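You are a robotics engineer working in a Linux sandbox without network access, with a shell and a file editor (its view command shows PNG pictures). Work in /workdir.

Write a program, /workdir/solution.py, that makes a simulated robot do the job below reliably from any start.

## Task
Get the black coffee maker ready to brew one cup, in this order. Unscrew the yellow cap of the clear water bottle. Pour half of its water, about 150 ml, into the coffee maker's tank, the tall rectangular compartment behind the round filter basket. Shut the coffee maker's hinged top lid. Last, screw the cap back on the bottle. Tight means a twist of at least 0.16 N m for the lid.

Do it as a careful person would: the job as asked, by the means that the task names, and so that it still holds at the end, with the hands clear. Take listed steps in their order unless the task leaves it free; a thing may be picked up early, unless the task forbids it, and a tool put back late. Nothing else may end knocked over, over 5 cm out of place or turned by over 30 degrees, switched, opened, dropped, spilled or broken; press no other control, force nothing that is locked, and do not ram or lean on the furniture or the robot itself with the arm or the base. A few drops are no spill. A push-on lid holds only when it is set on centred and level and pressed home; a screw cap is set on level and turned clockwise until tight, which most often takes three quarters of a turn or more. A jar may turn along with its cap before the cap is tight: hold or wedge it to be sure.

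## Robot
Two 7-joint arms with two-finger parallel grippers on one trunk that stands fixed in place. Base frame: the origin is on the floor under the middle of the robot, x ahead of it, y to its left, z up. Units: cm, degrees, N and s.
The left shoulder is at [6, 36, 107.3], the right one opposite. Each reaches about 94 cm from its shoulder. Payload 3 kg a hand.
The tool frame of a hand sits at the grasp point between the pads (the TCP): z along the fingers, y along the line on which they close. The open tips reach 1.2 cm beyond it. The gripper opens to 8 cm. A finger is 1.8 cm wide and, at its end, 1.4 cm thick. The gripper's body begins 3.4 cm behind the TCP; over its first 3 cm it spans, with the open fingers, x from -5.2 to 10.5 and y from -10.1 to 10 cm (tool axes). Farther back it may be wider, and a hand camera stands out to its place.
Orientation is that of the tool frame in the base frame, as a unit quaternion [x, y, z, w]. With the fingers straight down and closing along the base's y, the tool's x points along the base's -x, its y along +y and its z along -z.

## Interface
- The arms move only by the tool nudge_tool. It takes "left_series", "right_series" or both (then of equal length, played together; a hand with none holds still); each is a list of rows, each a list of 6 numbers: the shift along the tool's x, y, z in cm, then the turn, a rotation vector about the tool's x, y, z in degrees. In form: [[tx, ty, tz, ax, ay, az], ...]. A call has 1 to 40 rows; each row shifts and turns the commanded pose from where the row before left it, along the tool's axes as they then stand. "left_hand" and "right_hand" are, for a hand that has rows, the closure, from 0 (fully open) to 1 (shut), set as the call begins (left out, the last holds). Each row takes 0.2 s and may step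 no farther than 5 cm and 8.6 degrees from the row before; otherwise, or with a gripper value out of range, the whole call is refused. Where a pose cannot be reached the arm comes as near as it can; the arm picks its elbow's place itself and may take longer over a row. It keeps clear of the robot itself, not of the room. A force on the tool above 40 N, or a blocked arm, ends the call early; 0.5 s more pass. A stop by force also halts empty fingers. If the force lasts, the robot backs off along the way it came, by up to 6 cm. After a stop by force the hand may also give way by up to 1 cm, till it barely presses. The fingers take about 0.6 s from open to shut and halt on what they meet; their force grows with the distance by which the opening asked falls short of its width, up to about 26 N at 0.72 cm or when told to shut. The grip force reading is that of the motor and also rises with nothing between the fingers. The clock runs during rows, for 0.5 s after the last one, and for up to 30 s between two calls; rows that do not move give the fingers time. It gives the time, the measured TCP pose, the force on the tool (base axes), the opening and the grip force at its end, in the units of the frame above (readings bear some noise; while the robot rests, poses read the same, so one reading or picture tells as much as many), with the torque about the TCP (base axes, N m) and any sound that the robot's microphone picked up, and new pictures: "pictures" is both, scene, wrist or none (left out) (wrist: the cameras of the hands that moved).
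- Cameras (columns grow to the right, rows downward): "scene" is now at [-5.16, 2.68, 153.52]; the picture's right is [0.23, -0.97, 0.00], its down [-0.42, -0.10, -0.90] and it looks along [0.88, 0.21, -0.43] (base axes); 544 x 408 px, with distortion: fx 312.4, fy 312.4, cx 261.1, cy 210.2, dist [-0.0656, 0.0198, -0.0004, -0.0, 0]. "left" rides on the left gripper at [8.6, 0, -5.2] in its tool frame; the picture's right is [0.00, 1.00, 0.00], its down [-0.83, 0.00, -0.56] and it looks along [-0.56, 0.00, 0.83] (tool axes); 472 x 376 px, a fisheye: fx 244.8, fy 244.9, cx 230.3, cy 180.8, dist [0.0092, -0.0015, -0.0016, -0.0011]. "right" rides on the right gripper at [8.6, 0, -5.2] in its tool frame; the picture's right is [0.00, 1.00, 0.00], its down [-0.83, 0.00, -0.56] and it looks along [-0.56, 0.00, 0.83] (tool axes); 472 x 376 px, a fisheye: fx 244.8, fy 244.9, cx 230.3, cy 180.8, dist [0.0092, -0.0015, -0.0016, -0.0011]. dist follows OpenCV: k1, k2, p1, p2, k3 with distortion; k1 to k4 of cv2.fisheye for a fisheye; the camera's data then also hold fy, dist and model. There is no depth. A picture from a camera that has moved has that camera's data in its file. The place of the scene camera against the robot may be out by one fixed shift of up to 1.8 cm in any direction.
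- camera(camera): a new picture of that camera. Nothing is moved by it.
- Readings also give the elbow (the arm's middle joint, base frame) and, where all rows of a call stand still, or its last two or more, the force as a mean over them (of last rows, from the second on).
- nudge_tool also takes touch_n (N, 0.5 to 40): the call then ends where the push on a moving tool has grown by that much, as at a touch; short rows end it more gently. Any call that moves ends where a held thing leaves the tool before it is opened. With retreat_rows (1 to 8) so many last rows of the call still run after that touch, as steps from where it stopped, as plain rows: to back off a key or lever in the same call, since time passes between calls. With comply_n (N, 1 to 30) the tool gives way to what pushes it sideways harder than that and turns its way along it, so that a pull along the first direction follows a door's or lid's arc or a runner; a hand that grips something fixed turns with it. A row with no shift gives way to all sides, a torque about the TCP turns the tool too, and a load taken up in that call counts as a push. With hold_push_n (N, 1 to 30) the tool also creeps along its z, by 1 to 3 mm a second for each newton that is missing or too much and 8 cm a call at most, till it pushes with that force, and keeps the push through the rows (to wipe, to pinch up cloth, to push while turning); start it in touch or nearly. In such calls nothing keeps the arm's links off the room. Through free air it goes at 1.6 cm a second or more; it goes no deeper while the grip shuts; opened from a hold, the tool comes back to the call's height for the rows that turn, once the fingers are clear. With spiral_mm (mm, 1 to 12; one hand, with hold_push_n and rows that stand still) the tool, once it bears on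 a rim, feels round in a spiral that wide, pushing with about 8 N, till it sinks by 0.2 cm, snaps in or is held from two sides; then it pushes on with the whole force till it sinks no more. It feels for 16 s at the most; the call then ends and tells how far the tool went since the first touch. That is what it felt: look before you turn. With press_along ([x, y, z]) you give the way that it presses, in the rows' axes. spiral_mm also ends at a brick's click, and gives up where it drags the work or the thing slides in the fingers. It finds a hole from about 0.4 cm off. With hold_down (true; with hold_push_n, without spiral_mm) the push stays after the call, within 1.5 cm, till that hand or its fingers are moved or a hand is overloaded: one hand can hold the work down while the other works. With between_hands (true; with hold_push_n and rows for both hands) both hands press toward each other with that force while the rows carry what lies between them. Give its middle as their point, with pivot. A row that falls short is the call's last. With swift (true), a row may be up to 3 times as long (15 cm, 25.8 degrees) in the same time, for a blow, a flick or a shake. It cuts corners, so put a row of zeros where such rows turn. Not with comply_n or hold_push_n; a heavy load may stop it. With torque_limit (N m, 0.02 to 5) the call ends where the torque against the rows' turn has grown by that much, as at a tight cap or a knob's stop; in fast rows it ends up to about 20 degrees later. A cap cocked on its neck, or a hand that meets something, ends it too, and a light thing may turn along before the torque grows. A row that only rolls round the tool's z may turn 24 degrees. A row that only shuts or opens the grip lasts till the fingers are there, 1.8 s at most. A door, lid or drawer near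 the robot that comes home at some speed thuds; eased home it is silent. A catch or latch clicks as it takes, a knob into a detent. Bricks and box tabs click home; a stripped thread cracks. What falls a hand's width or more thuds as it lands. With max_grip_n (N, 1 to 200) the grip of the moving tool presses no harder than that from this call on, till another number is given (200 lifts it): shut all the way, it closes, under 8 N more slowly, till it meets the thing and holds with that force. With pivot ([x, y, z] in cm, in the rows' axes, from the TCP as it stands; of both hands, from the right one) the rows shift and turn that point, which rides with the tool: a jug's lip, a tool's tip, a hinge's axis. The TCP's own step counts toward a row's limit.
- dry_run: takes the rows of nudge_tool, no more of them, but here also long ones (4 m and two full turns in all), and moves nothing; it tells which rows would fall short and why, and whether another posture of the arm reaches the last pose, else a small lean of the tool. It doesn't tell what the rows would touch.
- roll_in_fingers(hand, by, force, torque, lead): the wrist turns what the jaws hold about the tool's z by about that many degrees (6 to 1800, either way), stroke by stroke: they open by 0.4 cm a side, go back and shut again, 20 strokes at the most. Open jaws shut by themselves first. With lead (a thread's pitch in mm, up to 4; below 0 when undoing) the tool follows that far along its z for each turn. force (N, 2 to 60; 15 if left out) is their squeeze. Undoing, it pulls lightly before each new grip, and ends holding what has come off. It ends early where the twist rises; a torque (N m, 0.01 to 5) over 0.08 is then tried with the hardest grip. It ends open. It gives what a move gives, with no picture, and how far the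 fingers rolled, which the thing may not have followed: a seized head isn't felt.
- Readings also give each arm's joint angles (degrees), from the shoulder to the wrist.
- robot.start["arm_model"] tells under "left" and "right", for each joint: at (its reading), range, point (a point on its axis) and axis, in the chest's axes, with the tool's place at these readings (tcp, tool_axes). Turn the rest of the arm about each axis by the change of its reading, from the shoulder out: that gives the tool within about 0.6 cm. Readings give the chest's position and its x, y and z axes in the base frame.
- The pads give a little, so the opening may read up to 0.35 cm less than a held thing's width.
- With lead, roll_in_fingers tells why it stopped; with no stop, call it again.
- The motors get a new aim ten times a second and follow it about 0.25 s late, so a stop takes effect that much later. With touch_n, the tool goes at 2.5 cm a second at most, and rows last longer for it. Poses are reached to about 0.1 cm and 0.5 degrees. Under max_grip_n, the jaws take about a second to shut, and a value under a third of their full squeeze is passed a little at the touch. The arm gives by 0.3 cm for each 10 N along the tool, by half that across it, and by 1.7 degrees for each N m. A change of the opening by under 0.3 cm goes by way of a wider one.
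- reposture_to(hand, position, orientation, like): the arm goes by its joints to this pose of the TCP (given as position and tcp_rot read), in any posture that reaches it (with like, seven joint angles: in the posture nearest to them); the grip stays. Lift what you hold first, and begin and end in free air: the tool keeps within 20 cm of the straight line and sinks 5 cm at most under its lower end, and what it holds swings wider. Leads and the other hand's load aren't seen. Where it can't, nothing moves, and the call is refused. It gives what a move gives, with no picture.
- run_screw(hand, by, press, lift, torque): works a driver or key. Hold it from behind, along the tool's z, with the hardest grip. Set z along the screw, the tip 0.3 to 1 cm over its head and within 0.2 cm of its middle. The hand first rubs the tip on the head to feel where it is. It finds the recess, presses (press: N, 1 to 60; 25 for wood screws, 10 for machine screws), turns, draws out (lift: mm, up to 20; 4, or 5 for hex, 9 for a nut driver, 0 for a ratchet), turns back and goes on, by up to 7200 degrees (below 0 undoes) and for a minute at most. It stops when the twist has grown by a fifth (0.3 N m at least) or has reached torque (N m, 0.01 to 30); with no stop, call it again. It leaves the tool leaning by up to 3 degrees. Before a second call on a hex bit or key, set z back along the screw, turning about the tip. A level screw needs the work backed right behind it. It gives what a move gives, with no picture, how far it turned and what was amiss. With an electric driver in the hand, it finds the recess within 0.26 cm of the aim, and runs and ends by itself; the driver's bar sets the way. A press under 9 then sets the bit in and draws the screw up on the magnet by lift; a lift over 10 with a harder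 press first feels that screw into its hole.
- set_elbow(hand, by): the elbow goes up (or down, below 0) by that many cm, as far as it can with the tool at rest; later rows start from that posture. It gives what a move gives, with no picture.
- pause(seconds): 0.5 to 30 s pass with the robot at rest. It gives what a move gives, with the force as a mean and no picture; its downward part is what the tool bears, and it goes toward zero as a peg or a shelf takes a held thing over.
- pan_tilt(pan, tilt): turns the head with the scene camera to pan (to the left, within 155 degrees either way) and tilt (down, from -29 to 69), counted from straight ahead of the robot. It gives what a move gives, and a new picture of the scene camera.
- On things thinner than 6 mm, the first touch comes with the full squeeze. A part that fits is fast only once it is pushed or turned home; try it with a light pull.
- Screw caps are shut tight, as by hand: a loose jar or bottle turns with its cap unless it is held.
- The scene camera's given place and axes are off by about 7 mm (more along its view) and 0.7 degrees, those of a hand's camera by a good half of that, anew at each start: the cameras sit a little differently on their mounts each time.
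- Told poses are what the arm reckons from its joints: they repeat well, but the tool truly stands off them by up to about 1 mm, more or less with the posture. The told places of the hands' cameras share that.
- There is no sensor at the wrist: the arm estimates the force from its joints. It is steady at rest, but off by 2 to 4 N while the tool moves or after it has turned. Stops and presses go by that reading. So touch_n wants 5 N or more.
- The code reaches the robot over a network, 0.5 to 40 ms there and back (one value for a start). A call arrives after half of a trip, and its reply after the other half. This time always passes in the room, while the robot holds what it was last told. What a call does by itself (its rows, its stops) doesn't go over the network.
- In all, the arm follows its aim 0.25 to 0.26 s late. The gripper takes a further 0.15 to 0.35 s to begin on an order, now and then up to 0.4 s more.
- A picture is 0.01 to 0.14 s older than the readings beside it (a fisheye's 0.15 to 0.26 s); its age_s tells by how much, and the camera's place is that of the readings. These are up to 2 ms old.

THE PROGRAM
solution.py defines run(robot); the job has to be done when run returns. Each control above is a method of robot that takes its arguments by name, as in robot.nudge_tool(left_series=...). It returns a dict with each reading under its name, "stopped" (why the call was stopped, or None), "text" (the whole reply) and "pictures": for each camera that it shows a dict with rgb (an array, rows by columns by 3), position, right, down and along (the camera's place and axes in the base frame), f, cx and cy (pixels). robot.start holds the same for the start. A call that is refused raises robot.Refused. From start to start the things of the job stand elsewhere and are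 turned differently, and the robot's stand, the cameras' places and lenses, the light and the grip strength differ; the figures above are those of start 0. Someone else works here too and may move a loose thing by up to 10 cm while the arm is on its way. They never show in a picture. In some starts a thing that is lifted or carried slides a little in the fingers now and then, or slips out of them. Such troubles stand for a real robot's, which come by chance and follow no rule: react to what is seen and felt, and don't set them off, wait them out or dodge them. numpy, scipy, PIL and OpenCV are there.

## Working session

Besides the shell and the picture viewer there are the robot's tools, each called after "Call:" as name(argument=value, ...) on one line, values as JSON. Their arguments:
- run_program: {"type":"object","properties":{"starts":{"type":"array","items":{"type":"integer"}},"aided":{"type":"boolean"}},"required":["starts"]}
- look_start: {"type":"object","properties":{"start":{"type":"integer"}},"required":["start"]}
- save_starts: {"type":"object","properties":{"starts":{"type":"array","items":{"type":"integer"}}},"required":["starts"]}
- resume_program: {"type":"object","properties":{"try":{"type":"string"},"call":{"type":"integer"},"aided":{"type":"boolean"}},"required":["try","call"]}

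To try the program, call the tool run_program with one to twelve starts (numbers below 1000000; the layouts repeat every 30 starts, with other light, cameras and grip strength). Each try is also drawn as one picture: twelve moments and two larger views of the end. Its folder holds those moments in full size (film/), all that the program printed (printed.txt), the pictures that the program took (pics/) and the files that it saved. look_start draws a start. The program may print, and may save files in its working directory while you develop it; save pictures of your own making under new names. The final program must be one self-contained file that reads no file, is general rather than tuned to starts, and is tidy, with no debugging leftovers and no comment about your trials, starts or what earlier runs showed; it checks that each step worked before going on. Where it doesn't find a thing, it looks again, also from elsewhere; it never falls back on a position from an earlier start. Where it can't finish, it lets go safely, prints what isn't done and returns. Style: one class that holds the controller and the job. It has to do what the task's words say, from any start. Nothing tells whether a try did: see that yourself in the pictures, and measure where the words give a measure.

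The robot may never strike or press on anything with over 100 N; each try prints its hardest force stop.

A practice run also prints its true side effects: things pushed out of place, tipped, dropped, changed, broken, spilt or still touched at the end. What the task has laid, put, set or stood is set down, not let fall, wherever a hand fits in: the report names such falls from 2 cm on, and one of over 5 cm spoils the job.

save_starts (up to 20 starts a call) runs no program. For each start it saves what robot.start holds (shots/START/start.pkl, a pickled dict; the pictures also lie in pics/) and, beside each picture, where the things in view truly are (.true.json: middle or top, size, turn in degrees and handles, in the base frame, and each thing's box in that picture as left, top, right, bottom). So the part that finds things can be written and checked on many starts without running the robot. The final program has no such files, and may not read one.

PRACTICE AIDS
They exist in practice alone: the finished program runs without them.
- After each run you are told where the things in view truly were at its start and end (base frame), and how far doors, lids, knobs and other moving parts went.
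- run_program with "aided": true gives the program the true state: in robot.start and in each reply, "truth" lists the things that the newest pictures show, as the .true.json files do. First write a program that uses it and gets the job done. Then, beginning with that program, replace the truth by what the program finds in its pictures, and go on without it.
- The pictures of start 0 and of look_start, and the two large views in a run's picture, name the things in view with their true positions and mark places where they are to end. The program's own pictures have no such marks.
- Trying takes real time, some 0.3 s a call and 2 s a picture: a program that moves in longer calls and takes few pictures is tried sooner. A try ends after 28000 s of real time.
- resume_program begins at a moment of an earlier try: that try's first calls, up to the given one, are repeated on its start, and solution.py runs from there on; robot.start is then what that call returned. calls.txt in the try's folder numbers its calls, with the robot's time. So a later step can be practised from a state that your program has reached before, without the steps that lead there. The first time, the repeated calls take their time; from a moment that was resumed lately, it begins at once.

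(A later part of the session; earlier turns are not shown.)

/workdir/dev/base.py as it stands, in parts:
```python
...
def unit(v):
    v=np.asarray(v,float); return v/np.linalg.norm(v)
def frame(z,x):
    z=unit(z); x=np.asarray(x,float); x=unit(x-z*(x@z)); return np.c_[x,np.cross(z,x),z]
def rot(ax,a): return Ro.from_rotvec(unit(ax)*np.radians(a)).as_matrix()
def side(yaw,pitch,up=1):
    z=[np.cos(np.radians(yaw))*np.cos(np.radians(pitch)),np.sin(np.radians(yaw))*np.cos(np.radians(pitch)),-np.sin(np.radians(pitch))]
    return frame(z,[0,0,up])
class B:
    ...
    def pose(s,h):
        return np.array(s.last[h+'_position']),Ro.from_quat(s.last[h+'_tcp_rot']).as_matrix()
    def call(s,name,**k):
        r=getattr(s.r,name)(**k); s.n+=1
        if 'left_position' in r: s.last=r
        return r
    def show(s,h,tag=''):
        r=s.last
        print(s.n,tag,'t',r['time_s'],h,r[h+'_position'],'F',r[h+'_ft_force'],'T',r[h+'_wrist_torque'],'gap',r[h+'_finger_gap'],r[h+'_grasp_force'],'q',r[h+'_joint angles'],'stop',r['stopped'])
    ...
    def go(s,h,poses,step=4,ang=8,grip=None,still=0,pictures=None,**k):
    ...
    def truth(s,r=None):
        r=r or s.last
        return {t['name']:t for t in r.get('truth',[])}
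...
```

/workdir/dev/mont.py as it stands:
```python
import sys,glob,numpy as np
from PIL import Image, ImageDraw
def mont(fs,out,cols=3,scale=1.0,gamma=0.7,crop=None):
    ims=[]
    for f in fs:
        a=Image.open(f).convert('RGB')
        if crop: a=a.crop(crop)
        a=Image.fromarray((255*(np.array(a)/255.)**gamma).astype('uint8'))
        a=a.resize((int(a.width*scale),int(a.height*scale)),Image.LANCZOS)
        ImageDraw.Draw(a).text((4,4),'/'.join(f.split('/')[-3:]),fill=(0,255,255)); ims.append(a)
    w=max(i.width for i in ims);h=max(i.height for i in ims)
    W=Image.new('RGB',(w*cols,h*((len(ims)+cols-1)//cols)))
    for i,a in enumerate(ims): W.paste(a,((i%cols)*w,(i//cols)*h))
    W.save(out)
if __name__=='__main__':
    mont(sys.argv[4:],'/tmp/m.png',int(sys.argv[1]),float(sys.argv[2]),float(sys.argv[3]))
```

View /tmp/m.png

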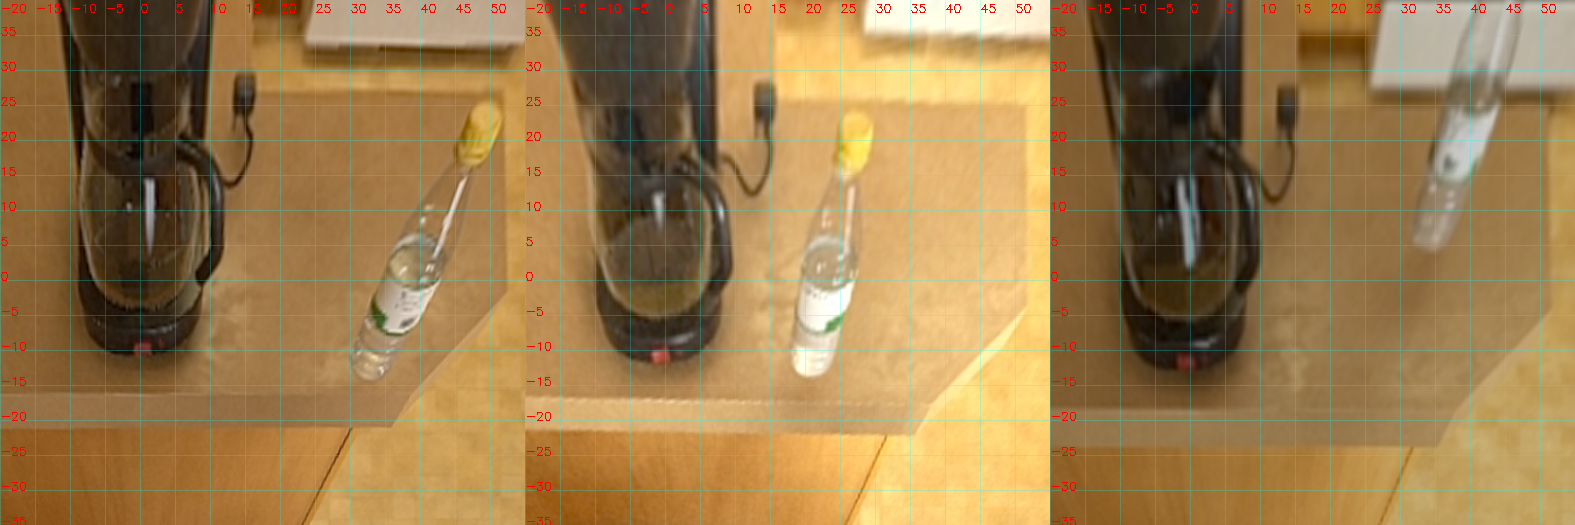

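```bash
cd /workdir/dev; cat > e2.py <<'EOF'
def run(robot):
    b=B(robot); A=np.array; Z=A([0,0,1.])
    T=b.truth(); bp=A(T['water bottle']['centre']); bp[2]=91.4; cm=A(T['coffee maker']['centre']); cm[2]=91.4
    D=frame([0,0,-1],[-1,0,0])
    b.go('left',[([32,30,140],D)])
    b.call('pan_tilt',pan=-8,tilt=30)
    yaw=np.degrees(np.arctan2(bp[1]+36,bp[0]-6))+55
    R=side(yaw,10,-1); g=bp+11.5*Z-0.4*R[:,2]
    r=b.call('reposture_to',hand='right',position=[60,-40,128],orientation=list(Ro.from_matrix(side(60,30,-1)).as_quat()),like=[0,10,0,100,80,60,-110]); b.show('right')
    b.go('right',[(g-10*R[:,2]+18*Z,side(yaw,20,-1)),(g-10*R[:,2],R)],pictures='both',still=1)
    b.go('right',[(g,R)],step=1.5,pictures='both',still=1)
    b.go('right',[],grip=1,still=6,pictures='both'); print(b.truth().get('water bottle'))
    p,R=b.pose('right'); foot=R.T@(bp-p); up=R.T@Z
    b.call('pause',seconds=1); b.show('right')
    b.go('right',[(p+2*Z,R)],step=1,still=3,pictures='both'); print(b.truth().get('water bottle'))
    w=cm+[-13,-20,1.0]; d=unit(np.r_[A([6,36])-w[:2],0])
    Rw=rot(np.cross(Z,d),10)@rot(Z,75-yaw)@R
    b.go('right',[(w-Rw@foot,Rw)],step=2,ang=4,still=3,pictures='both'); print(b.truth())
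    u=Rw@up; top=w+21.6*u
    L=frame(-u,d)
    b.go('left',[(top+[-15,5,15],L),(top+6*u,L)],still=1,pictures='both')
    b.go('left',[(top,L)],step=1,still=1,pictures='both'); print(top,b.truth().get('lid'))
    r=b.call('roll_in_fingers',hand='left',by=-900,force=25,torque=1.0,lead=-3); print(r['text'])
    b.go('left',[],still=1,pictures='both'); print(b.truth())
    p,L=b.pose('left')
    b.go('left',[(p+4*u,L)],step=1,still=1,pictures='both'); print(b.truth())
    b.call('camera',camera='right')
EOF
cat base.py e2.py > ../solution.py
```

```text
(no output)
```

Call:
run_program(starts=[7], aided=true)

```text
start 7: the program ran to its end; ended at 51 s after 15 calls; force stops 0; side effects: water bottle is still touched; water bottle/cap is still touched; picture: runs/003_start7/film.png
truly, at the start (base frame, cm): water bottle middle [76.1, -22.2, 102.0], turned -140.0 degrees; coffee maker middle [70.9, 7.0, 106.6], turned -90.0 degrees; coffee maker lid middle [71.1, 16.7, 130.0], turned to 100.0 degrees (shut 0.0, open 100.0)
truly, at the end (base frame, cm): water bottle middle [56.5, -11.8, 102.9], turned -131.0 degrees; coffee maker middle [70.9, 7.0, 106.6], turned -90.0 degrees; coffee maker lid middle [71.1, 16.7, 130.0], turned to 100.0 degrees (shut 0.0, open 100.0); lid middle [54.6, -9.9, 117.8], turned 149.0 degrees; coffee pot middle [65.4, 5.0, 102.7], turned -125.0 degrees; coffee maker switch middle [57.8, 6.9, 93.6], turned to 0.0 degrees (shut 0.0, open 16.0); coffee maker cord middle [84.8, -3.8, 93.1]; coffee maker plug middle [91.0, -7.0, 93.5], turned -89.0 degrees
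truly, parts that move: coffee maker lid turns from 0 (shut) to 100 (open) degrees: 100 at the start, 100 to 100 on the way, 100 at the end; coffee maker switch turns from 0 (shut) to 16 (open) degrees: 0 at the start, 0 to 0 on the way, 0 at the end
id': {'name': 'lid', 'centre': [55.0, -10.4, 113.9], 'size': [3.2, 3.2, 1.3], 'yaw': 149.0, 'tilt': 10, 'foot_top_z': [112.9, 114.8]}, 'coffee pot': {'name': 'coffee pot', 'centre': [65.4, 5.0, 102.7], 'size': [19.5, 14.1, 14.2], 'yaw': -125.0, 'tilt': 0, 'foot_top_z': [95.6, 109.8], 'handles': [[60.7, -1.7, 104.1]]}, 'coffee maker switch': {'name': 'coffee maker switch', 'centre': [57.8, 6.9, 93.6], 'handles': [[57.5, 7.7, 93.6]], 'moves': 'turns', 'axis': [0.0, 0.0, -1.0], 'pivot': [58.3, 7.0, 93.6], 'now': 0.0, 'shut_open': [0.0, 16.0]}, 'coffee maker cord': {'name': 'coffee maker cord', 'centre': [84.8, -3.8, 93.1], 'corners': [[87.4, 0.9, 91.8], [83.6, 2.0, 93.4], [81.1, -6.9, 94.1], [88.2, -7.1, 94.7]], 'top_z': 95.5}, 'coffee maker plug': {'name': 'coffee maker plug', 'centre': [91.0, -7.0, 93.5], 'size': [3.0, 2.6, 4.3], 'yaw': -89.0, 'tilt': 2, 'foot_top_z': [91.4, 95.7]}}
14 go err 0.07 0.00 t 50.5 left [54.55, -9.91, 118.37] F [-0.8, 2.9, -4.5] T [-0.77, -0.26, -0.13] gap 3.08 41.3 q [39.8, 13.1, 4.1, 87.7, -0.9, 68.9, 100.8] stop None
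{'water bottle': {'name': 'water bottle', 'centre': [56.5, -11.8, 102.9], 'size': [6.4, 6.4, 21.3], 'yaw': -131.0, 'tilt': 10, 'foot_top_z': [91.8, 114.0]}, 'coffee maker': {'name': 'coffee maker', 'centre': [70.9, 7.0, 106.6], 'size': [17.0, 25.3, 30.5], 'yaw': -90.0, 'tilt': 0, 'foot_top_z': [91.4, 121.9]}, 'coffee maker lid': {'name': 'coffee maker lid', 'centre': [71.1, 16.7, 130.0], 'handles': [[57.6, 17.2, 133.1]], 'moves': 'turns', 'axis': [-1.0, 0.0, 0.0], 'pivot': [79.0, 14.9, 122.3], 'now': 100.0, 'shut_open': [0.0, 100.0]}, 'lid': {'name': 'lid', 'centre': [54.6, -9.9, 117.8], 'size': [3.2, 3.2, 1.3], 'yaw': 149.0, 'tilt': 10, 'foot_top_z': [116.8, 118.7]}, 'coffee pot': {'name': 'coffee pot', 'centre': [65.4, 5.0, 102.7], 'size': [19.5, 14.1, 14.2], 'yaw': -125.0, 'tilt': 0, 'foot_top_z': [95.6, 109.8], 'handles': [[60.7, -1.7, 104.1]]}, 'coffee maker switch': {'name': 'coffee maker switch', 'centre': [57.8, 6.9, 93.6], 'handles': [[57.5, 7.7, 93.6]], 'moves': 'turns', 'axis': [0.0, 0.0, -1.0], 'pivot': [58.3, 7.0, 93.6], 'now': 0.0, 'shut_open': [0.0, 16.0]}, 'coffee maker cord': {'name': 'coffee maker cord', 'centre': [84.8, -3.8, 93.1], 'corners': [[87.4, 0.9, 91.8], [83.6, 2.0, 93.4], [81.1, -6.9, 94.1], [88.2, -7.1, 94.7]], 'top_z': 95.5}, 'coffee maker plug': {'name': 'coffee maker plug', 'centre': [91.0, -7.0, 93.5], 'size': [3.0, 2.6, 4.3], 'yaw': -89.0, 'tilt': 2, 'foot_top_z': [91.4, 95.7]}}
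```

```bash
cd /workdir; cut -c1-250 runs/003_start7/printed.txt; P=runs/003_start7/pics; python3 dev/mont.py 3 1.0 0.8 $P/004_right.png $P/006_right.png $P/006_scene.png $P/010_left.png $P/011_left.png $P/011_scene.png $P/013_left.png $P/014_left.png $P/014_scene.png
```

```text
1 go err 0.09 0.11 t 1.7 left [32.04, 30.06, 139.94] F [-2.3, -1.8, -1.0] T [0.08, -0.41, 0.0] gap 8.02 0.1 q [22.4, -39.3, -4.5, 104.2, -3.0, 114.9, 17.6] stop None
3  t 6.8 right [59.99, -39.99, 127.99] F [3.0, 2.0, -0.4] T [0.02, -0.05, 0.61] gap 8.02 0.1 q [-11.3, -12.7, -8.7, 115.7, 60.1, 74.3, -96.3] stop None
4 go err 0.08 0.21 t 9.3 right [72.02, -31.58, 104.76] F [3.2, 2.5, -0.9] T [0.24, -0.07, 0.69] gap 8.02 0.0 q [-12.4, 21.4, 1.0, 110.9, 90.7, 74.0, -131.5] stop None
5 go err 0.08 0.21 t 11.5 right [75.94, -22.49, 102.93] F [1.9, 2.3, -2.4] T [0.36, -0.3, 0.54] gap 8.02 0.1 q [-6.1, 27.5, 5.4, 104.2, 95.9, 65.0, -131.6] stop None
6 still t 13.6 right [75.95, -22.5, 102.94] F [2.1, 2.5, -1.8] T [0.27, -0.19, 0.45] gap 6.35 41.7 q [-6.1, 27.5, 5.4, 104.1, 95.8, 65.0, -131.0] stop None
{'name': 'water bottle', 'centre': [76.0, -22.2, 102.1], 'size': [6.4, 6.4, 21.3], 'yaw': -140.0, 'tilt': 0, 'foot_top_z': [91.4, 112.7]}
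7  t 15.1 right [75.95, -22.5, 102.93] F [2.1, 2.5, -1.8] T [0.28, -0.18, 0.46] gap 6.35 42.2 q [-6.1, 27.5, 5.4, 104.1, 95.8, 65.0, -131.0] stop None
8 go err 0.02 0.00 t 16.8 right [75.95, -22.49, 104.96] F [2.9, 3.3, -6.8] T [0.41, -0.3, 0.44] gap 6.35 42.1 q [-6.1, 25.6, 5.4, 104.2, 95.1, 64.8, -129.0] stop None
{'name': 'water bottle', 'centre': [76.0, -22.2, 104.1], 'size': [6.4, 6.4, 21.3], 'yaw': -140.0, 'tilt': 0, 'foot_top_z': [93.4, 114.7]}
9 go err 0.13 0.40 t 20.3 right [56.32, -12.06, 103.75] F [2.6, 1.7, -3.5] T [0.09, 0.03, 0.68] gap 6.35 42.0 q [0.0, 0.7, 11.7, 138.0, 101.7, 60.1, -147.1] stop None
{'water bottle': {'name': 'water bottle', 'centre': [56.5, -11.9, 102.9], 'size': [6.4, 6.4, 21.3], 'yaw': -131.0, 'tilt': 11, 'foot_top_z': [91.8, 113.9]}, 'coffee maker': {'name': 'coffee maker', 'centre': [70.9, 7.0, 106.6], 'size': [17.0, 25.3, 3
10 go err 0.11 0.22 t 24.2 left [54.34, -9.73, 119.66] F [-1.3, -2.8, -0.1] T [0.22, -0.06, 0.07] gap 8.02 0.0 q [34.0, 13.2, 10.9, 85.8, -2.8, 71.4, 1.5] stop None
11 go err 0.03 0.35 t 26.4 left [55.16, -10.43, 113.65] F [-0.4, -2.6, 1.1] T [0.36, 0.3, 0.26] gap 8.02 0.0 q [33.7, 15.3, 11.0, 91.7, -2.9, 63.2, 1.7] stop None
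[ 55.17 -10.43 113.67] {'name': 'lid', 'centre': [55.1, -10.5, 113.0], 'size': [3.2, 3.2, 1.3], 'yaw': -131.0, 'tilt': 11, 'foot_top_z': [112.1, 114.0]}
time_s: 47.5
left_position: [55.0, -10.39, 114.5]
left_tcp_rot: [-0.474, 0.876, -0.086, 0.028]
left_ft_force: [-0.3, 2.7, -3.0]
left_wrist_torque: [-0.6, -0.3, -0.29]
left_finger_gap: 3.12
left_grasp_force: 23.4
left_joint angles: [39.9, 14.5, 4.0, 91.4, -1.1, 63.8, 100.9]
left_elbow: [17.82, 25.39, 135.8]
right_position: [56.3, -12.01, 103.77]
right_tcp_rot: [-0.521, 0.596, 0.323, 0.518]
right_ft_force: [1.7, 2.5, -4.2]
right_wrist_torque: [0.13, -0.03, 0.58]
right_finger_gap: 6.35
right_grasp_force: 41.2
right_joint angles: [0.0, 0.7, 11.7, 138.0, 101.9, 60.1, -147.4]
right_elbow: [14.5, -34.32, 138.8]
chest position: [0.01, 0.0, 107.31]
chest axes: [[1.0, 0.0, -0.0001], [0.0, 1.0, 0.0], [0.0001, 0.0, 1.0]]
head pan, tilt: [-8.1, 30.0]
fingers rolled: -280.0
strokes: 3
stopped: it has come off its thread and is still held
13 still t 48.8 left [55.0, -10.39, 114.48] F [-0.6, 3.0, -2.8] T [-0.62, -0.3, -0.27] gap 3.08 41.2 q [39.9, 14.5, 4.0, 91.4, -1.1, 63.8, 100.9] stop None
{'water bottle': {'name': 'water bottle', 'centre': [56.5, -11.8, 102.9], 'size': [6.4, 6.4, 21.3], 'yaw': -131.0, 'tilt': 10, 'foot_top_z': [91.8, 114.0]}, 'coffee maker': {'name': 'coffee maker', 'centre': [70.9, 7.0, 106.6], 'size': [17.0, 25.3, 3
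14 go err 0.07 0.00 t 50.5 left [54.55, -9.91, 118.37] F [-0.8, 2.9, -4.5] T [-0.77, -0.26, -0.13] gap 3.08 41.3 q [39.8, 13.1, 4.1, 87.7, -0.9, 68.9, 100.8] stop None
{'water bottle': {'name': 'water bottle', 'centre': [56.5, -11.8, 102.9], 'size': [6.4, 6.4, 21.3], 'yaw': -131.0, 'tilt': 10, 'foot_top_z': [91.8, 114.0]}, 'coffee maker': {'name': 'coffee maker', 'centre': [70.9, 7.0, 106.6], 'size': [17.0, 25.3, 3Traceback (most recent call last):
  File "/workdir/dev/mont.py", line 16, in <module>
    mont(sys.argv[4:],'/tmp/m.png',int(sys.argv[1]),float(sys.argv[2]),float(sys.argv[3]))
    ~~~~^^^^^^^^^^^^^^^^^^^^^^^^^^^^^^^^^^^^^^^^^^^^^^^^^^^^^^^^^^^^^^^^^^^^^^^^^^^^^^^^^^
  File "/workdir/dev/mont.py", line 6, in mont
    a=Image.open(f).convert('RGB')
      ~~~~~~~~~~^^^
    fp = builtins.open(filename, "rb")
FileNotFoundError: [Errno 2] No such file or directory: 'runs/003_start7/pics/013_left.png'
```

View /tmp/m.png

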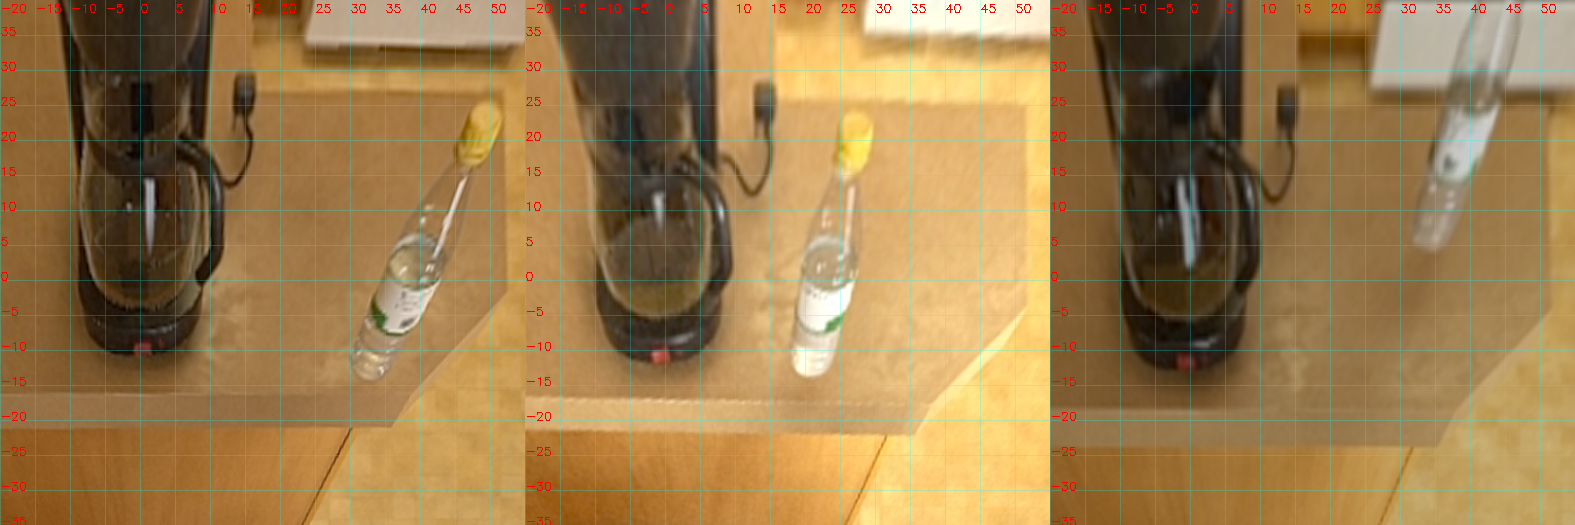

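```bash
cd /workdir; P=runs/003_start7/pics; ls $P/*.png | xargs -n1 basename | tr '\n' ' '; python3 dev/mont.py 3 1.0 0.8 $(ls $P/004_right.png $P/005_right.png $P/008_right.png $P/006_scene.png $P/010_left.png $P/011_left.png $P/011_scene.png  $P/014_left.png $P/014_scene.png)
```

```text
000_left.png 000_right.png 000_scene.png 002_scene.png 004_right.png 004_scene.png 005_right.png 005_scene.png 006_right.png 006_scene.png 008_right.png 008_scene.png 009_right.png 009_scene.png 010_left.png 010_scene.png 011_left.png 011_scene.png 014_left.png 014_scene.png 015_left.png 015_scene.png 016_right.png 
```

View /tmp/m.png

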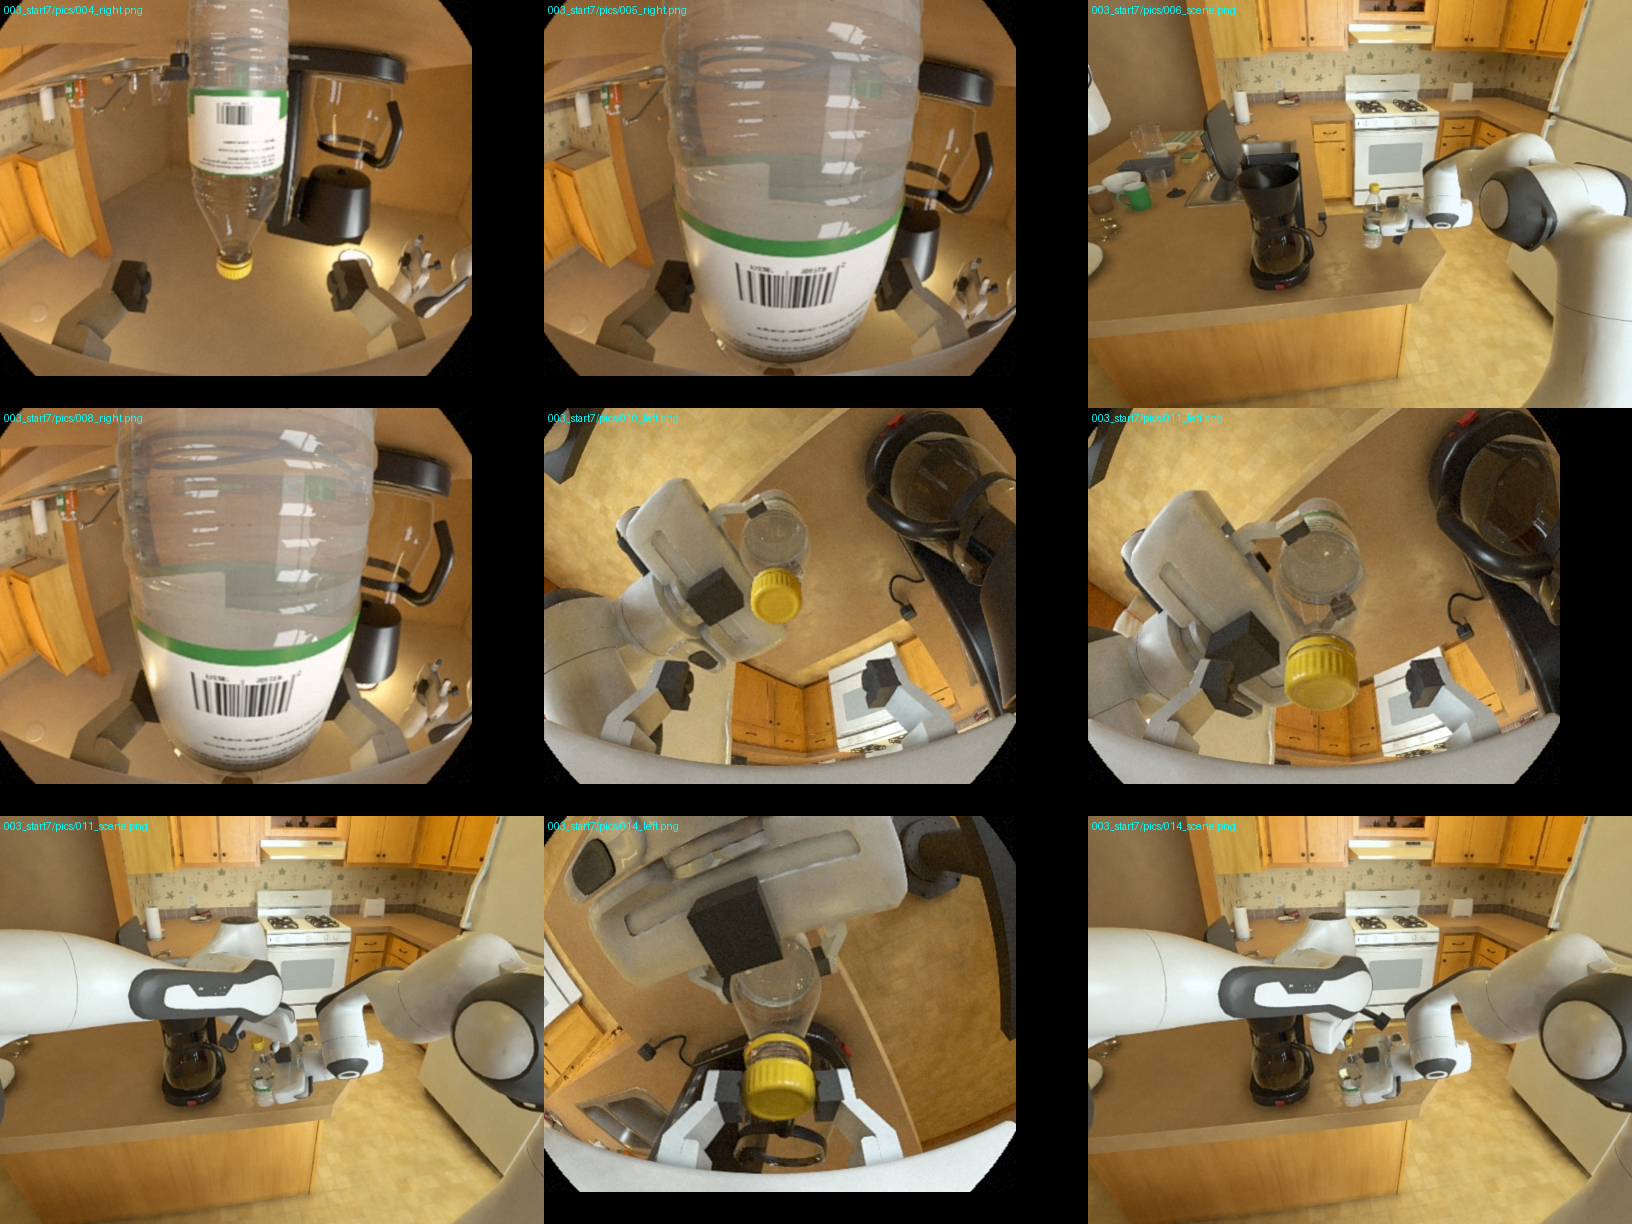

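```bash
cd /workdir; P=runs/003_start7/pics; cat runs/003_start7/calls.txt; cat $P/008_right.json; echo; cat $P/009_right.json; echo; cat $P/016_right.json; python3 -c "
import sys; sys.path.insert(0,'dev')
from mont import *
P='$P/'
mont([P+n+'.png' for n in ('004_scene','008_scene','009_scene','010_scene')],'/tmp/a.png',2,3.2,0.8,(220,130,450,310))
mont([P+n+'.png' for n in ('009_right','016_right','015_left')],'/tmp/m.png',3,1.1,0.8)
"
```

```text
1 1.7 s nudge_tool
2 2.8 s pan_tilt
3 6.8 s reposture_to
4 9.3 s nudge_tool
5 11.5 s nudge_tool
6 13.6 s nudge_tool
7 15.1 s pause
8 16.8 s nudge_tool
9 20.3 s nudge_tool
10 24.2 s nudge_tool
11 26.4 s nudge_tool
12 47.5 s roll_in_fingers
13 48.8 s nudge_tool
14 50.5 s nudge_tool
15 50.5 s camera
{"position": [73.2, -28.44, 97.27], "right": [-0.9139, 0.4059, 0.0064], "down": [-0.161, -0.377, 0.9122], "along": [0.3726, 0.8325, 0.4099], "f": 244.8, "cx": 230.3, "cy": 180.8, "fy": 244.9, "dist": [0.0092, -0.0015, -0.0016, -0.0011], "model": "fisheye", "age_s": 0.2}
{"position": [55.49, -19.26, 96.76], "right": [-0.9569, 0.2482, -0.1507], "down": [-0.2204, -0.2828, 0.9336], "along": [0.1891, 0.9265, 0.3252], "f": 244.8, "cx": 230.3, "cy": 180.8, "fy": 244.9, "dist": [0.0092, -0.0015, -0.0016, -0.0011], "model": "fisheye", "age_s": 0.184}
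{"position": [55.5, -19.22, 96.77], "right": [-0.9565, 0.2481, -0.1535], "down": [-0.2232, -0.2834, 0.9327], "along": [0.1879, 0.9263, 0.3264], "f": 244.8, "cx": 230.3, "cy": 180.8, "fy": 244.9, "dist": [0.0092, -0.0015, -0.0016, -0.0011], "model": "fisheye", "age_s": 0.183}
```

View /tmp/a.png

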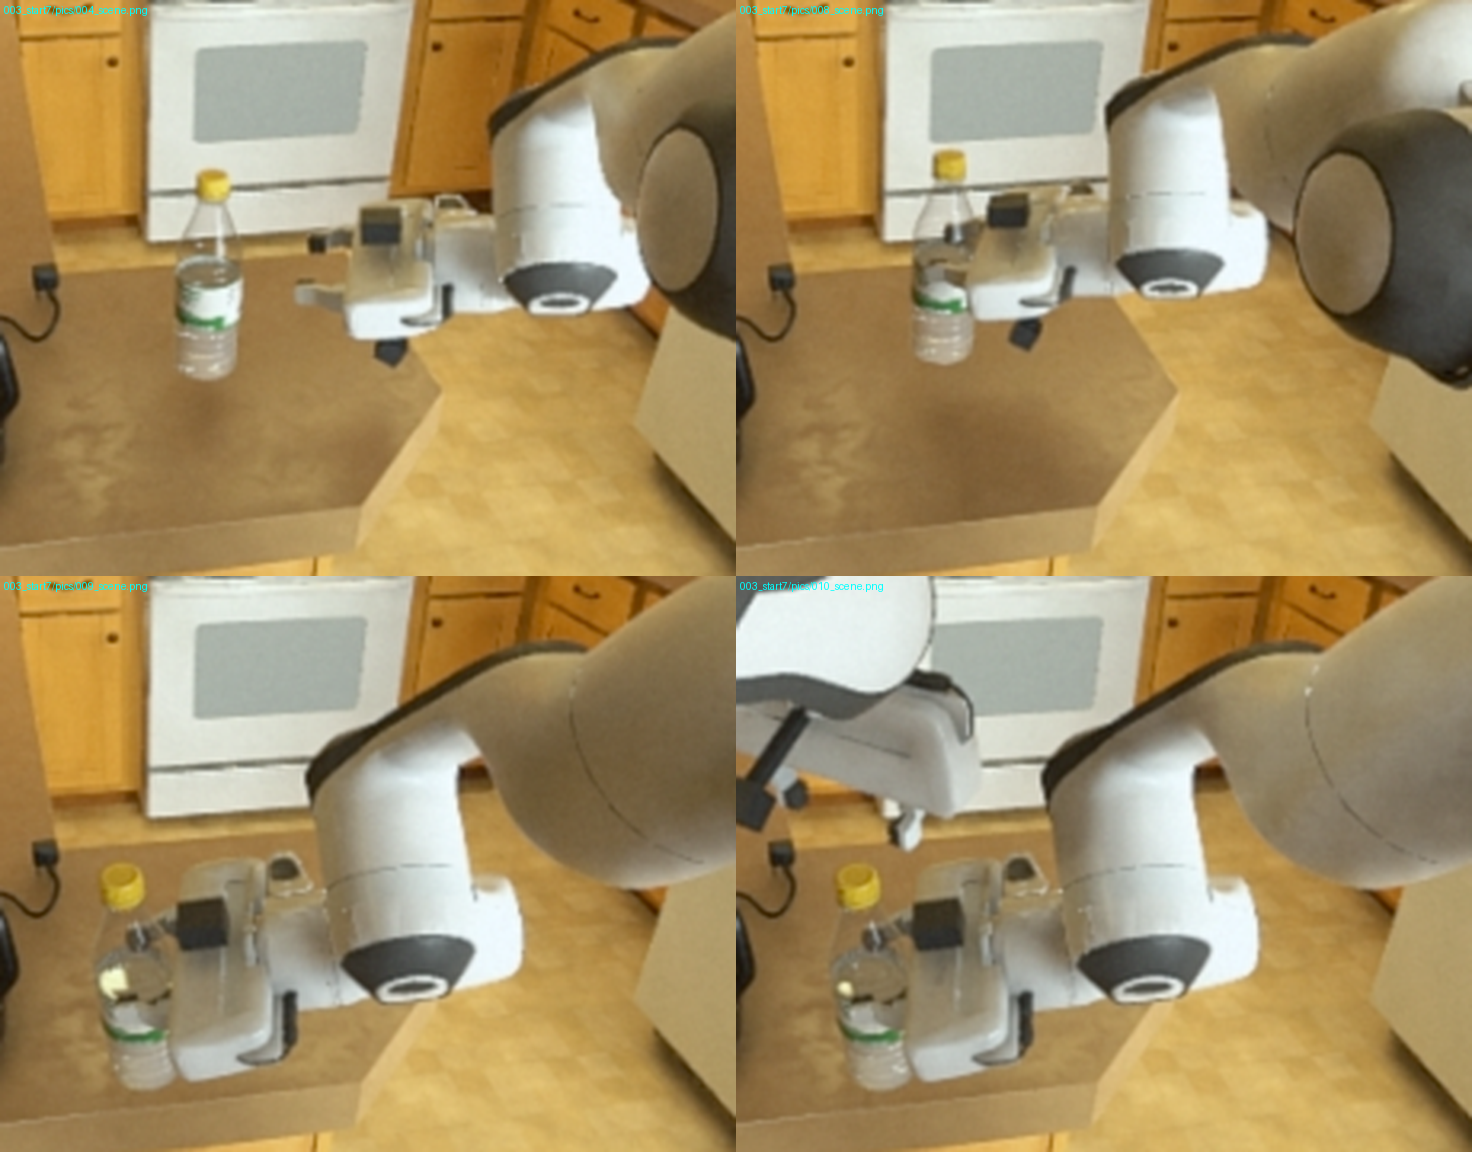

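View /tmp/m.png

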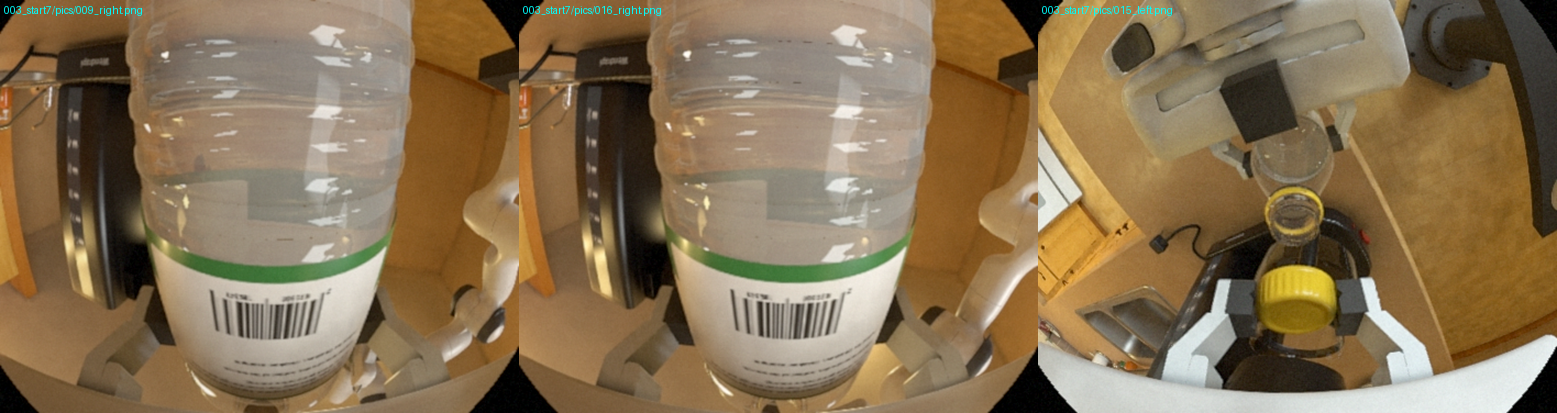

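```bash
cd /workdir/dev; cat > e3.py <<'EOF'
def brief(b):
    return {k:(t['centre'],t.get('tilt'),t.get('yaw'),t.get('now'),{a:c for a,c in t.items() if a not in ('name','centre','tilt','yaw','now','size','foot_top_z','handles','moves','axis','pivot','shut_open','box')}) for k,t in b.truth().items() if k in('water bottle','lid','coffee maker lid','coffee maker')}
def run(robot):
    b=B(robot); A=np.array; Z=A([0,0,1.])
    cm=A([70.9,7,91.4])
    R0=side(0,10,-1); up=R0.T@Z; foot=A([0,0,0.4])-11.5*up; mouth=foot+21.3*up
    p,L=b.pose('left')
    b.go('left',[(p+[-12,8,6],L),([35,22,122],L)])
    pw,Rw=b.pose('right')
    az=100; d=A([np.cos(np.radians(az)),np.sin(np.radians(az)),0]); M=cm+[8.6,-4,35.5]
    def pp(a):
        R=rot(np.cross(Z,d),a)@side(np.interp(a,[0,75],[55,42]),10,-1)
        m=M-d*np.interp(a,[0,45,75],[14,7,0])+Z*np.interp(a,[0,45],[-3,0])
        return m-R@mouth,R
    R=side(65,10,-1)
    b.go('right',[(cm+[-10,-25,2]-R@foot,R),(cm+[6,-23,2]-R@foot,R)],step=2,ang=4,still=3,pictures='both'); print(brief(b))
    b.go('right',[pp(0)],step=2,ang=4,still=1,pictures='both')
    b.go('right',[pp(a) for a in range(4,49,4)],step=2,ang=5,still=1,pictures='both');print(brief(b))
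    b.go('right',[pp(a) for a in range(51,76,3)],step=2,ang=5,still=1,pictures='both');print(brief(b))
    for a in (78,80,82,84,86,87,88):
        b.go('right',[pp(a)],ang=0.5,still=0,pictures='both'); print(a,brief(b))
        for k in range(3):
            r=b.call('pause',seconds=1); print('    ',r['time_s'],r['right_ft_force'],r['right_wrist_torque'],[l for l in r['text'].split('\n') if 'sound' in l or 'hear' in l])
        b.call('camera',camera='right')
    b.go('right',[pp(a) for a in range(84,-1,-6)],step=2,ang=7,still=1,pictures='both');print(brief(b))
    b.go('right',[(cm+[6,-23,2]-R@foot,R)],step=2,ang=4,still=6,pictures='both'); print(brief(b))
    b.go('right',[(cm+[-10,-25,2]-R@foot,R),(pw,Rw)],step=2,ang=4,still=6,pictures='both'); print(brief(b))
EOF
cat base.py e3.py > ../solution.py
```

```text
(no output)
```

Call:
resume_program(try="runs/003_start7", call=14, aided=true)

```text
start 7: the program ran to its end; ended at 117 s after 43 calls; force stops 0; side effects: water bottle is still touched; water bottle/cap is still touched; picture: runs/004_start7/film.png
truly, at the start (base frame, cm): water bottle middle [76.1, -22.2, 102.0], turned -140.0 degrees; coffee maker middle [70.9, 7.0, 106.6], turned -90.0 degrees; coffee maker lid middle [71.1, 16.7, 130.0], turned to 100.0 degrees (shut 0.0, open 100.0)
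truly, at the end (base frame, cm): water bottle middle [56.5, -11.8, 102.9], turned -131.0 degrees; coffee maker middle [70.9, 7.0, 106.6], turned -90.0 degrees; coffee maker lid middle [71.1, 16.7, 130.0], turned to 100.0 degrees (shut 0.0, open 100.0); lid middle [35.0, 21.9, 121.5], turned 149.0 degrees; coffee pot middle [65.4, 5.0, 102.7], turned -125.0 degrees; coffee maker switch middle [57.8, 6.9, 93.6], turned to 0.0 degrees (shut 0.0, open 16.0); coffee maker cord middle [84.8, -3.8, 93.1]; coffee maker plug middle [91.0, -7.0, 93.5], turned -89.0 degrees
truly, parts that move: coffee maker lid turns from 0 (shut) to 100 (open) degrees: 100 at the start, 100 to 100 on the way, 100 at the end; coffee maker switch turns from 0 (shut) to 16 (open) degrees: 0 at the start, 0 to 0 on the way, 0 at the end
149.0, None, {})}
     91.7 [2.6, -0.6, -1.3] [0.18, 0.12, 0.36] []
     93.2 [2.5, -0.5, -1.3] [0.19, 0.14, 0.34] []
     94.7 [2.3, -0.6, -1.3] [0.2, 0.12, 0.36] []
31 go err 0.10 0.22 t 95.9 right [80.93, -6.7, 126.62] F [2.4, 0.1, -1.7] T [0.13, 0.32, 0.28] gap 6.35 41.3 q [60.5, 29.6, -48.6, 83.2, -3.1, 21.6, -63.3] stop None
87 {'water bottle': ([81.3, -7.4, 126.4], 87, -169.0, None, {}), 'coffee maker': ([70.9, 7.0, 106.6], 0, -90.0, None, {}), 'coffee maker lid': ([71.1, 16.7, 130.0], None, None, 100.0, {}), 'lid': ([35.0, 22.0, 121.5], 10, 149.0, None, {})}
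     97.4 [2.0, -0.3, -1.6] [0.19, 0.16, 0.28] []
     98.9 [2.0, 0.0, -1.5] [0.18, 0.15, 0.24] []
     100.4 [1.9, 0.0, -1.4] [0.19, 0.16, 0.23] []
36 go err 0.03 0.26 t 101.3 right [80.86, -6.65, 126.8] F [2.8, 1.6, -2.2] T [0.09, 0.15, 0.21] gap 6.35 41.4 q [60.7, 29.6, -48.9, 82.8, -3.6, 22.4, -63.2] stop None
88 {'water bottle': ([81.2, -7.4, 126.6], 88, -169.0, None, {}), 'coffee maker': ([70.9, 7.0, 106.6], 0, -90.0, None, {}), 'coffee maker lid': ([71.1, 16.7, 130.0], None, None, 100.0, {}), 'lid': ([35.0, 21.9, 121.5], 10, 149.0, None, {})}
     102.8 [2.9, 1.5, -2.3] [0.07, 0.11, 0.18] []
     104.3 [2.8, 1.5, -2.2] [0.05, 0.1, 0.18] []
     105.8 [2.7, 1.3, -2.1] [0.06, 0.06, 0.18] []
41 go err 0.06 0.21 t 109.6 right [81.71, -11.08, 114.12] F [2.7, 1.9, -3.8] T [0.17, -0.22, 0.37] gap 6.35 41.5 q [2.9, 27.3, 12.8, 89.7, 100.4, 39.2, -119.3] stop None
{'water bottle': ([81.8, -10.8, 113.2], 0, -151.0, None, {}), 'coffee maker': ([70.9, 7.0, 106.6], 0, -90.0, None, {}), 'coffee maker lid': ([71.1, 16.7, 130.0], None, None, 100.0, {}), 'lid': ([35.0, 21.9, 121.5], 10, 149.0, None, {})}
42 go err 0.08 0.29 t 112.5 right [76.66, -16.33, 104.98] F [2.7, 1.8, -3.0] T [0.13, -0.12, 0.74] gap 6.35 41.3 q [-4.6, 27.0, 11.5, 102.4, 98.4, 56.6, -130.3] stop None
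{'water bottle': ([76.8, -16.0, 104.1], 1, -141.0, None, {}), 'coffee maker': ([70.9, 7.0, 106.6], 0, -90.0, None, {}), 'coffee maker lid': ([71.1, 16.7, 130.0], None, None, 100.0, {}), 'lid': ([35.0, 21.9, 121.5], 10, 149.0, None, {})}
43 go err 0.07 0.46 t 116.8 right [56.3, -12.01, 103.83] F [2.4, 0.7, -2.2] T [0.2, -0.27, 0.61] gap 6.35 41.7 q [-3.9, 0.8, 15.5, 137.9, 101.7, 60.5, -147.0] stop None
{'water bottle': ([56.5, -11.8, 102.9], 10, -131.0, None, {}), 'coffee maker': ([70.9, 7.0, 106.6], 0, -90.0, None, {}), 'coffee maker lid': ([71.1, 16.7, 130.0], None, None, 100.0, {}), 'lid': ([35.0, 21.9, 121.5], 10, 149.0, None, {})}
```

```bash
cd /workdir; cut -c1-170 runs/004_start7/printed.txt | head -40; P=runs/004_start7/pics; ls $P/*.png | xargs -n1 basename | tr '\n' ' '
```

```text
1 go err 0.09 0.23 t 53.4 left [34.95, 22.03, 122.07] F [-0.9, 2.0, -3.3] T [-0.44, -0.37, -0.03] gap 3.08 41.0 q [34.9, -50.1, -7.3, 141.6, -3.1, 78.3, 86.9] stop None
2 go err 0.08 0.35 t 57.1 right [76.77, -16.38, 104.9] F [1.9, 1.8, -5.0] T [0.15, -0.25, 0.62] gap 6.35 41.4 q [-1.4, 27.0, 7.5, 102.2, 99.5, 58.3, -129.7] stop None
{'water bottle': ([76.9, -16.1, 104.0], 0, -141.0, None, {}), 'coffee maker': ([70.9, 7.0, 106.6], 0, -90.0, None, {}), 'coffee maker lid': ([71.1, 16.7, 130.0], None, No
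3 go err 0.07 0.28 t 59.0 right [81.72, -11.04, 114.17] F [3.0, 1.8, -4.1] T [-0.02, -0.2, 0.59] gap 6.35 41.0 q [5.7, 27.0, 9.2, 89.7, 101.9, 40.3, -119.6] stop None
4 go err 0.06 0.31 t 62.1 right [81.56, -10.59, 120.58] F [3.6, 0.5, -2.5] T [-0.04, 0.08, 0.47] gap 6.35 41.4 q [29.6, 22.4, -11.0, 90.1, 41.3, 14.9, -87.4] stop None
{'water bottle': ([81.9, -11.0, 119.9], 48, -163.0, None, {}), 'coffee maker': ([70.9, 7.0, 106.6], 0, -90.0, None, {}), 'coffee maker lid': ([71.1, 16.7, 130.0], None, N
5 go err 0.04 0.35 t 64.7 right [80.8, -6.4, 124.58] F [2.1, 1.0, -1.9] T [-0.06, 0.29, 0.19] gap 6.35 41.7 q [55.3, 27.2, -40.7, 86.6, 3.8, 16.7, -62.1] stop None
{'water bottle': ([81.1, -7.1, 124.2], 75, -168.0, None, {}), 'coffee maker': ([70.9, 7.0, 106.6], 0, -90.0, None, {}), 'coffee maker lid': ([71.1, 16.7, 130.0], None, No
6 go err 0.08 0.34 t 66.6 right [80.8, -6.42, 125.13] F [1.5, -0.4, -2.9] T [0.07, -0.06, 0.32] gap 6.35 41.5 q [56.1, 27.4, -41.9, 85.6, 1.6, 18.4, -62.6] stop None
78 {'water bottle': ([81.1, -7.1, 124.8], 78, -168.0, None, {}), 'coffee maker': ([70.9, 7.0, 106.6], 0, -90.0, None, {}), 'coffee maker lid': ([71.1, 16.7, 130.0], None,
     68.1 [1.7, 0.1, -3.1] [0.05, 0.0, 0.32] []
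     69.6 [1.8, -0.2, -3.2] [0.07, -0.03, 0.33] []
     71.1 [1.6, 0.0, -3.2] [0.07, -0.03, 0.27] []
11 go err 0.06 0.23 t 72.4 right [80.87, -6.51, 125.37] F [1.3, 0.7, -3.0] T [0.09, 0.09, 0.26] gap 6.35 41.6 q [56.8, 27.8, -43.1, 85.1, 0.1, 18.9, -62.5] stop None
80 {'water bottle': ([81.2, -7.2, 125.1], 80, -168.0, None, {}), 'coffee maker': ([70.9, 7.0, 106.6], 0, -90.0, None, {}), 'coffee maker lid': ([71.1, 16.7, 130.0], None,
     74.0 [1.0, 1.0, -3.0] [0.11, 0.12, 0.27] []
     75.5 [1.0, 1.2, -3.2] [0.09, 0.09, 0.25] []
     77.0 [1.0, 1.3, -3.1] [0.08, 0.04, 0.22] []
16 go err 0.10 0.47 t 78.3 right [80.78, -6.64, 125.74] F [1.9, 0.0, -2.4] T [0.01, 0.05, 0.16] gap 6.35 41.7 q [58.4, 28.2, -45.3, 85.0, -2.1, 19.3, -61.2] stop None
82 {'water bottle': ([81.1, -7.3, 125.5], 82, -169.0, None, {}), 'coffee maker': ([70.9, 7.0, 106.6], 0, -90.0, None, {}), 'coffee maker lid': ([71.1, 16.7, 130.0], None,
     79.8 [2.2, -0.2, -1.9] [0.0, 0.11, 0.08] []
     81.3 [2.2, 0.0, -2.1] [-0.01, 0.1, 0.07] []
     82.8 [2.3, 0.1, -2.2] [0.0, 0.1, 0.05] []
21 go err 0.05 0.18 t 84.1 right [80.9, -6.61, 126.07] F [1.0, 0.2, -2.3] T [0.17, 0.07, 0.21] gap 6.35 41.0 q [58.1, 28.4, -45.2, 84.0, -2.7, 20.3, -62.2] stop None
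84 {'water bottle': ([81.3, -7.3, 125.8], 84, -169.0, None, {}), 'coffee maker': ([70.9, 7.0, 106.6], 0, -90.0, None, {}), 'coffee maker lid': ([71.1, 16.7, 130.0], None,
     85.6 [0.9, 0.2, -2.3] [0.23, 0.03, 0.24] []
     87.1 [1.0, 0.2, -2.3] [0.21, 0.05, 0.23] []
     88.6 [1.1, 0.3, -2.2] [0.22, 0.07, 0.21] []
26 go err 0.07 0.30 t 90.1 right [80.92, -6.59, 126.42] F [2.7, -0.2, -1.5] T [0.19, 0.1, 0.27] gap 6.35 41.4 q [58.6, 28.7, -46.0, 83.2, -4.2, 21.7, -62.5] stop None
86 {'water bottle': ([81.3, -7.3, 126.2], 86, -169.0, None, {}), 'coffee maker': ([70.9, 7.0, 106.6], 0, -90.0, None, {}), 'coffee maker lid': ([71.1, 16.7, 130.0], None,
     91.7 [2.6, -0.6, -1.3] [0.18, 0.12, 0.36] []
     93.2 [2.5, -0.5, -1.3] [0.19, 0.14, 0.34] []
     94.7 [2.3, -0.6, -1.3] [0.2, 0.12, 0.36] []
31 go err 0.10 0.22 t 95.9 right [80.93, -6.7, 126.62] F [2.4, 0.1, -1.7] T [0.13, 0.32, 0.28] gap 6.35 41.3 q [60.5, 29.6, -48.6, 83.2, -3.1, 21.6, -63.3] stop None
87 {'water bottle': ([81.3, -7.4, 126.4], 87, -169.0, None, {}), 'coffee maker': ([70.9, 7.0, 106.6], 0, -90.0, None, {}), 'coffee maker lid': ([71.1, 16.7, 130.0], None,
     97.4 [2.0, -0.3, -1.6] [0.19, 0.16, 0.28] []
     98.9 [2.0, 0.0, -1.5] [0.18, 0.15, 0.24] []
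     100.4 [1.9, 0.0, -1.4] [0.19, 0.16, 0.23] []
36 go err 0.03 0.26 t 101.3 right [80.86, -6.65, 126.8] F [2.8, 1.6, -2.2] T [0.09, 0.15, 0.21] gap 6.35 41.4 q [60.7, 29.6, -48.9, 82.8, -3.6, 22.4, -63.2] stop None
88 {'water bottle': ([81.2, -7.4, 126.6], 88, -169.0, None, {}), 'coffee maker': ([70.9, 7.0, 106.6], 0, -90.0, None, {}), 'coffee maker lid': ([71.1, 16.7, 130.0], None,
020_left.png 020_scene.png 022_right.png 022_scene.png 023_right.png 023_scene.png 024_right.png 024_scene.png 025_right.png 025_scene.png 026_right.png 026_scene.png 030_right.png 031_right.png 031_scene.png 035_right.png 036_right.png 036_scene.png 040_right.png 041_right.png 041_scene.png 045_right.png 046_right.png 046_scene.png 050_right.png 051_right.png 051_scene.png 055_right.png 056_right.png 056_scene.png 060_right.png 061_right.png 061_scene.png 062_right.png 062_scene.png 063_right.png 063_scene.png 
```

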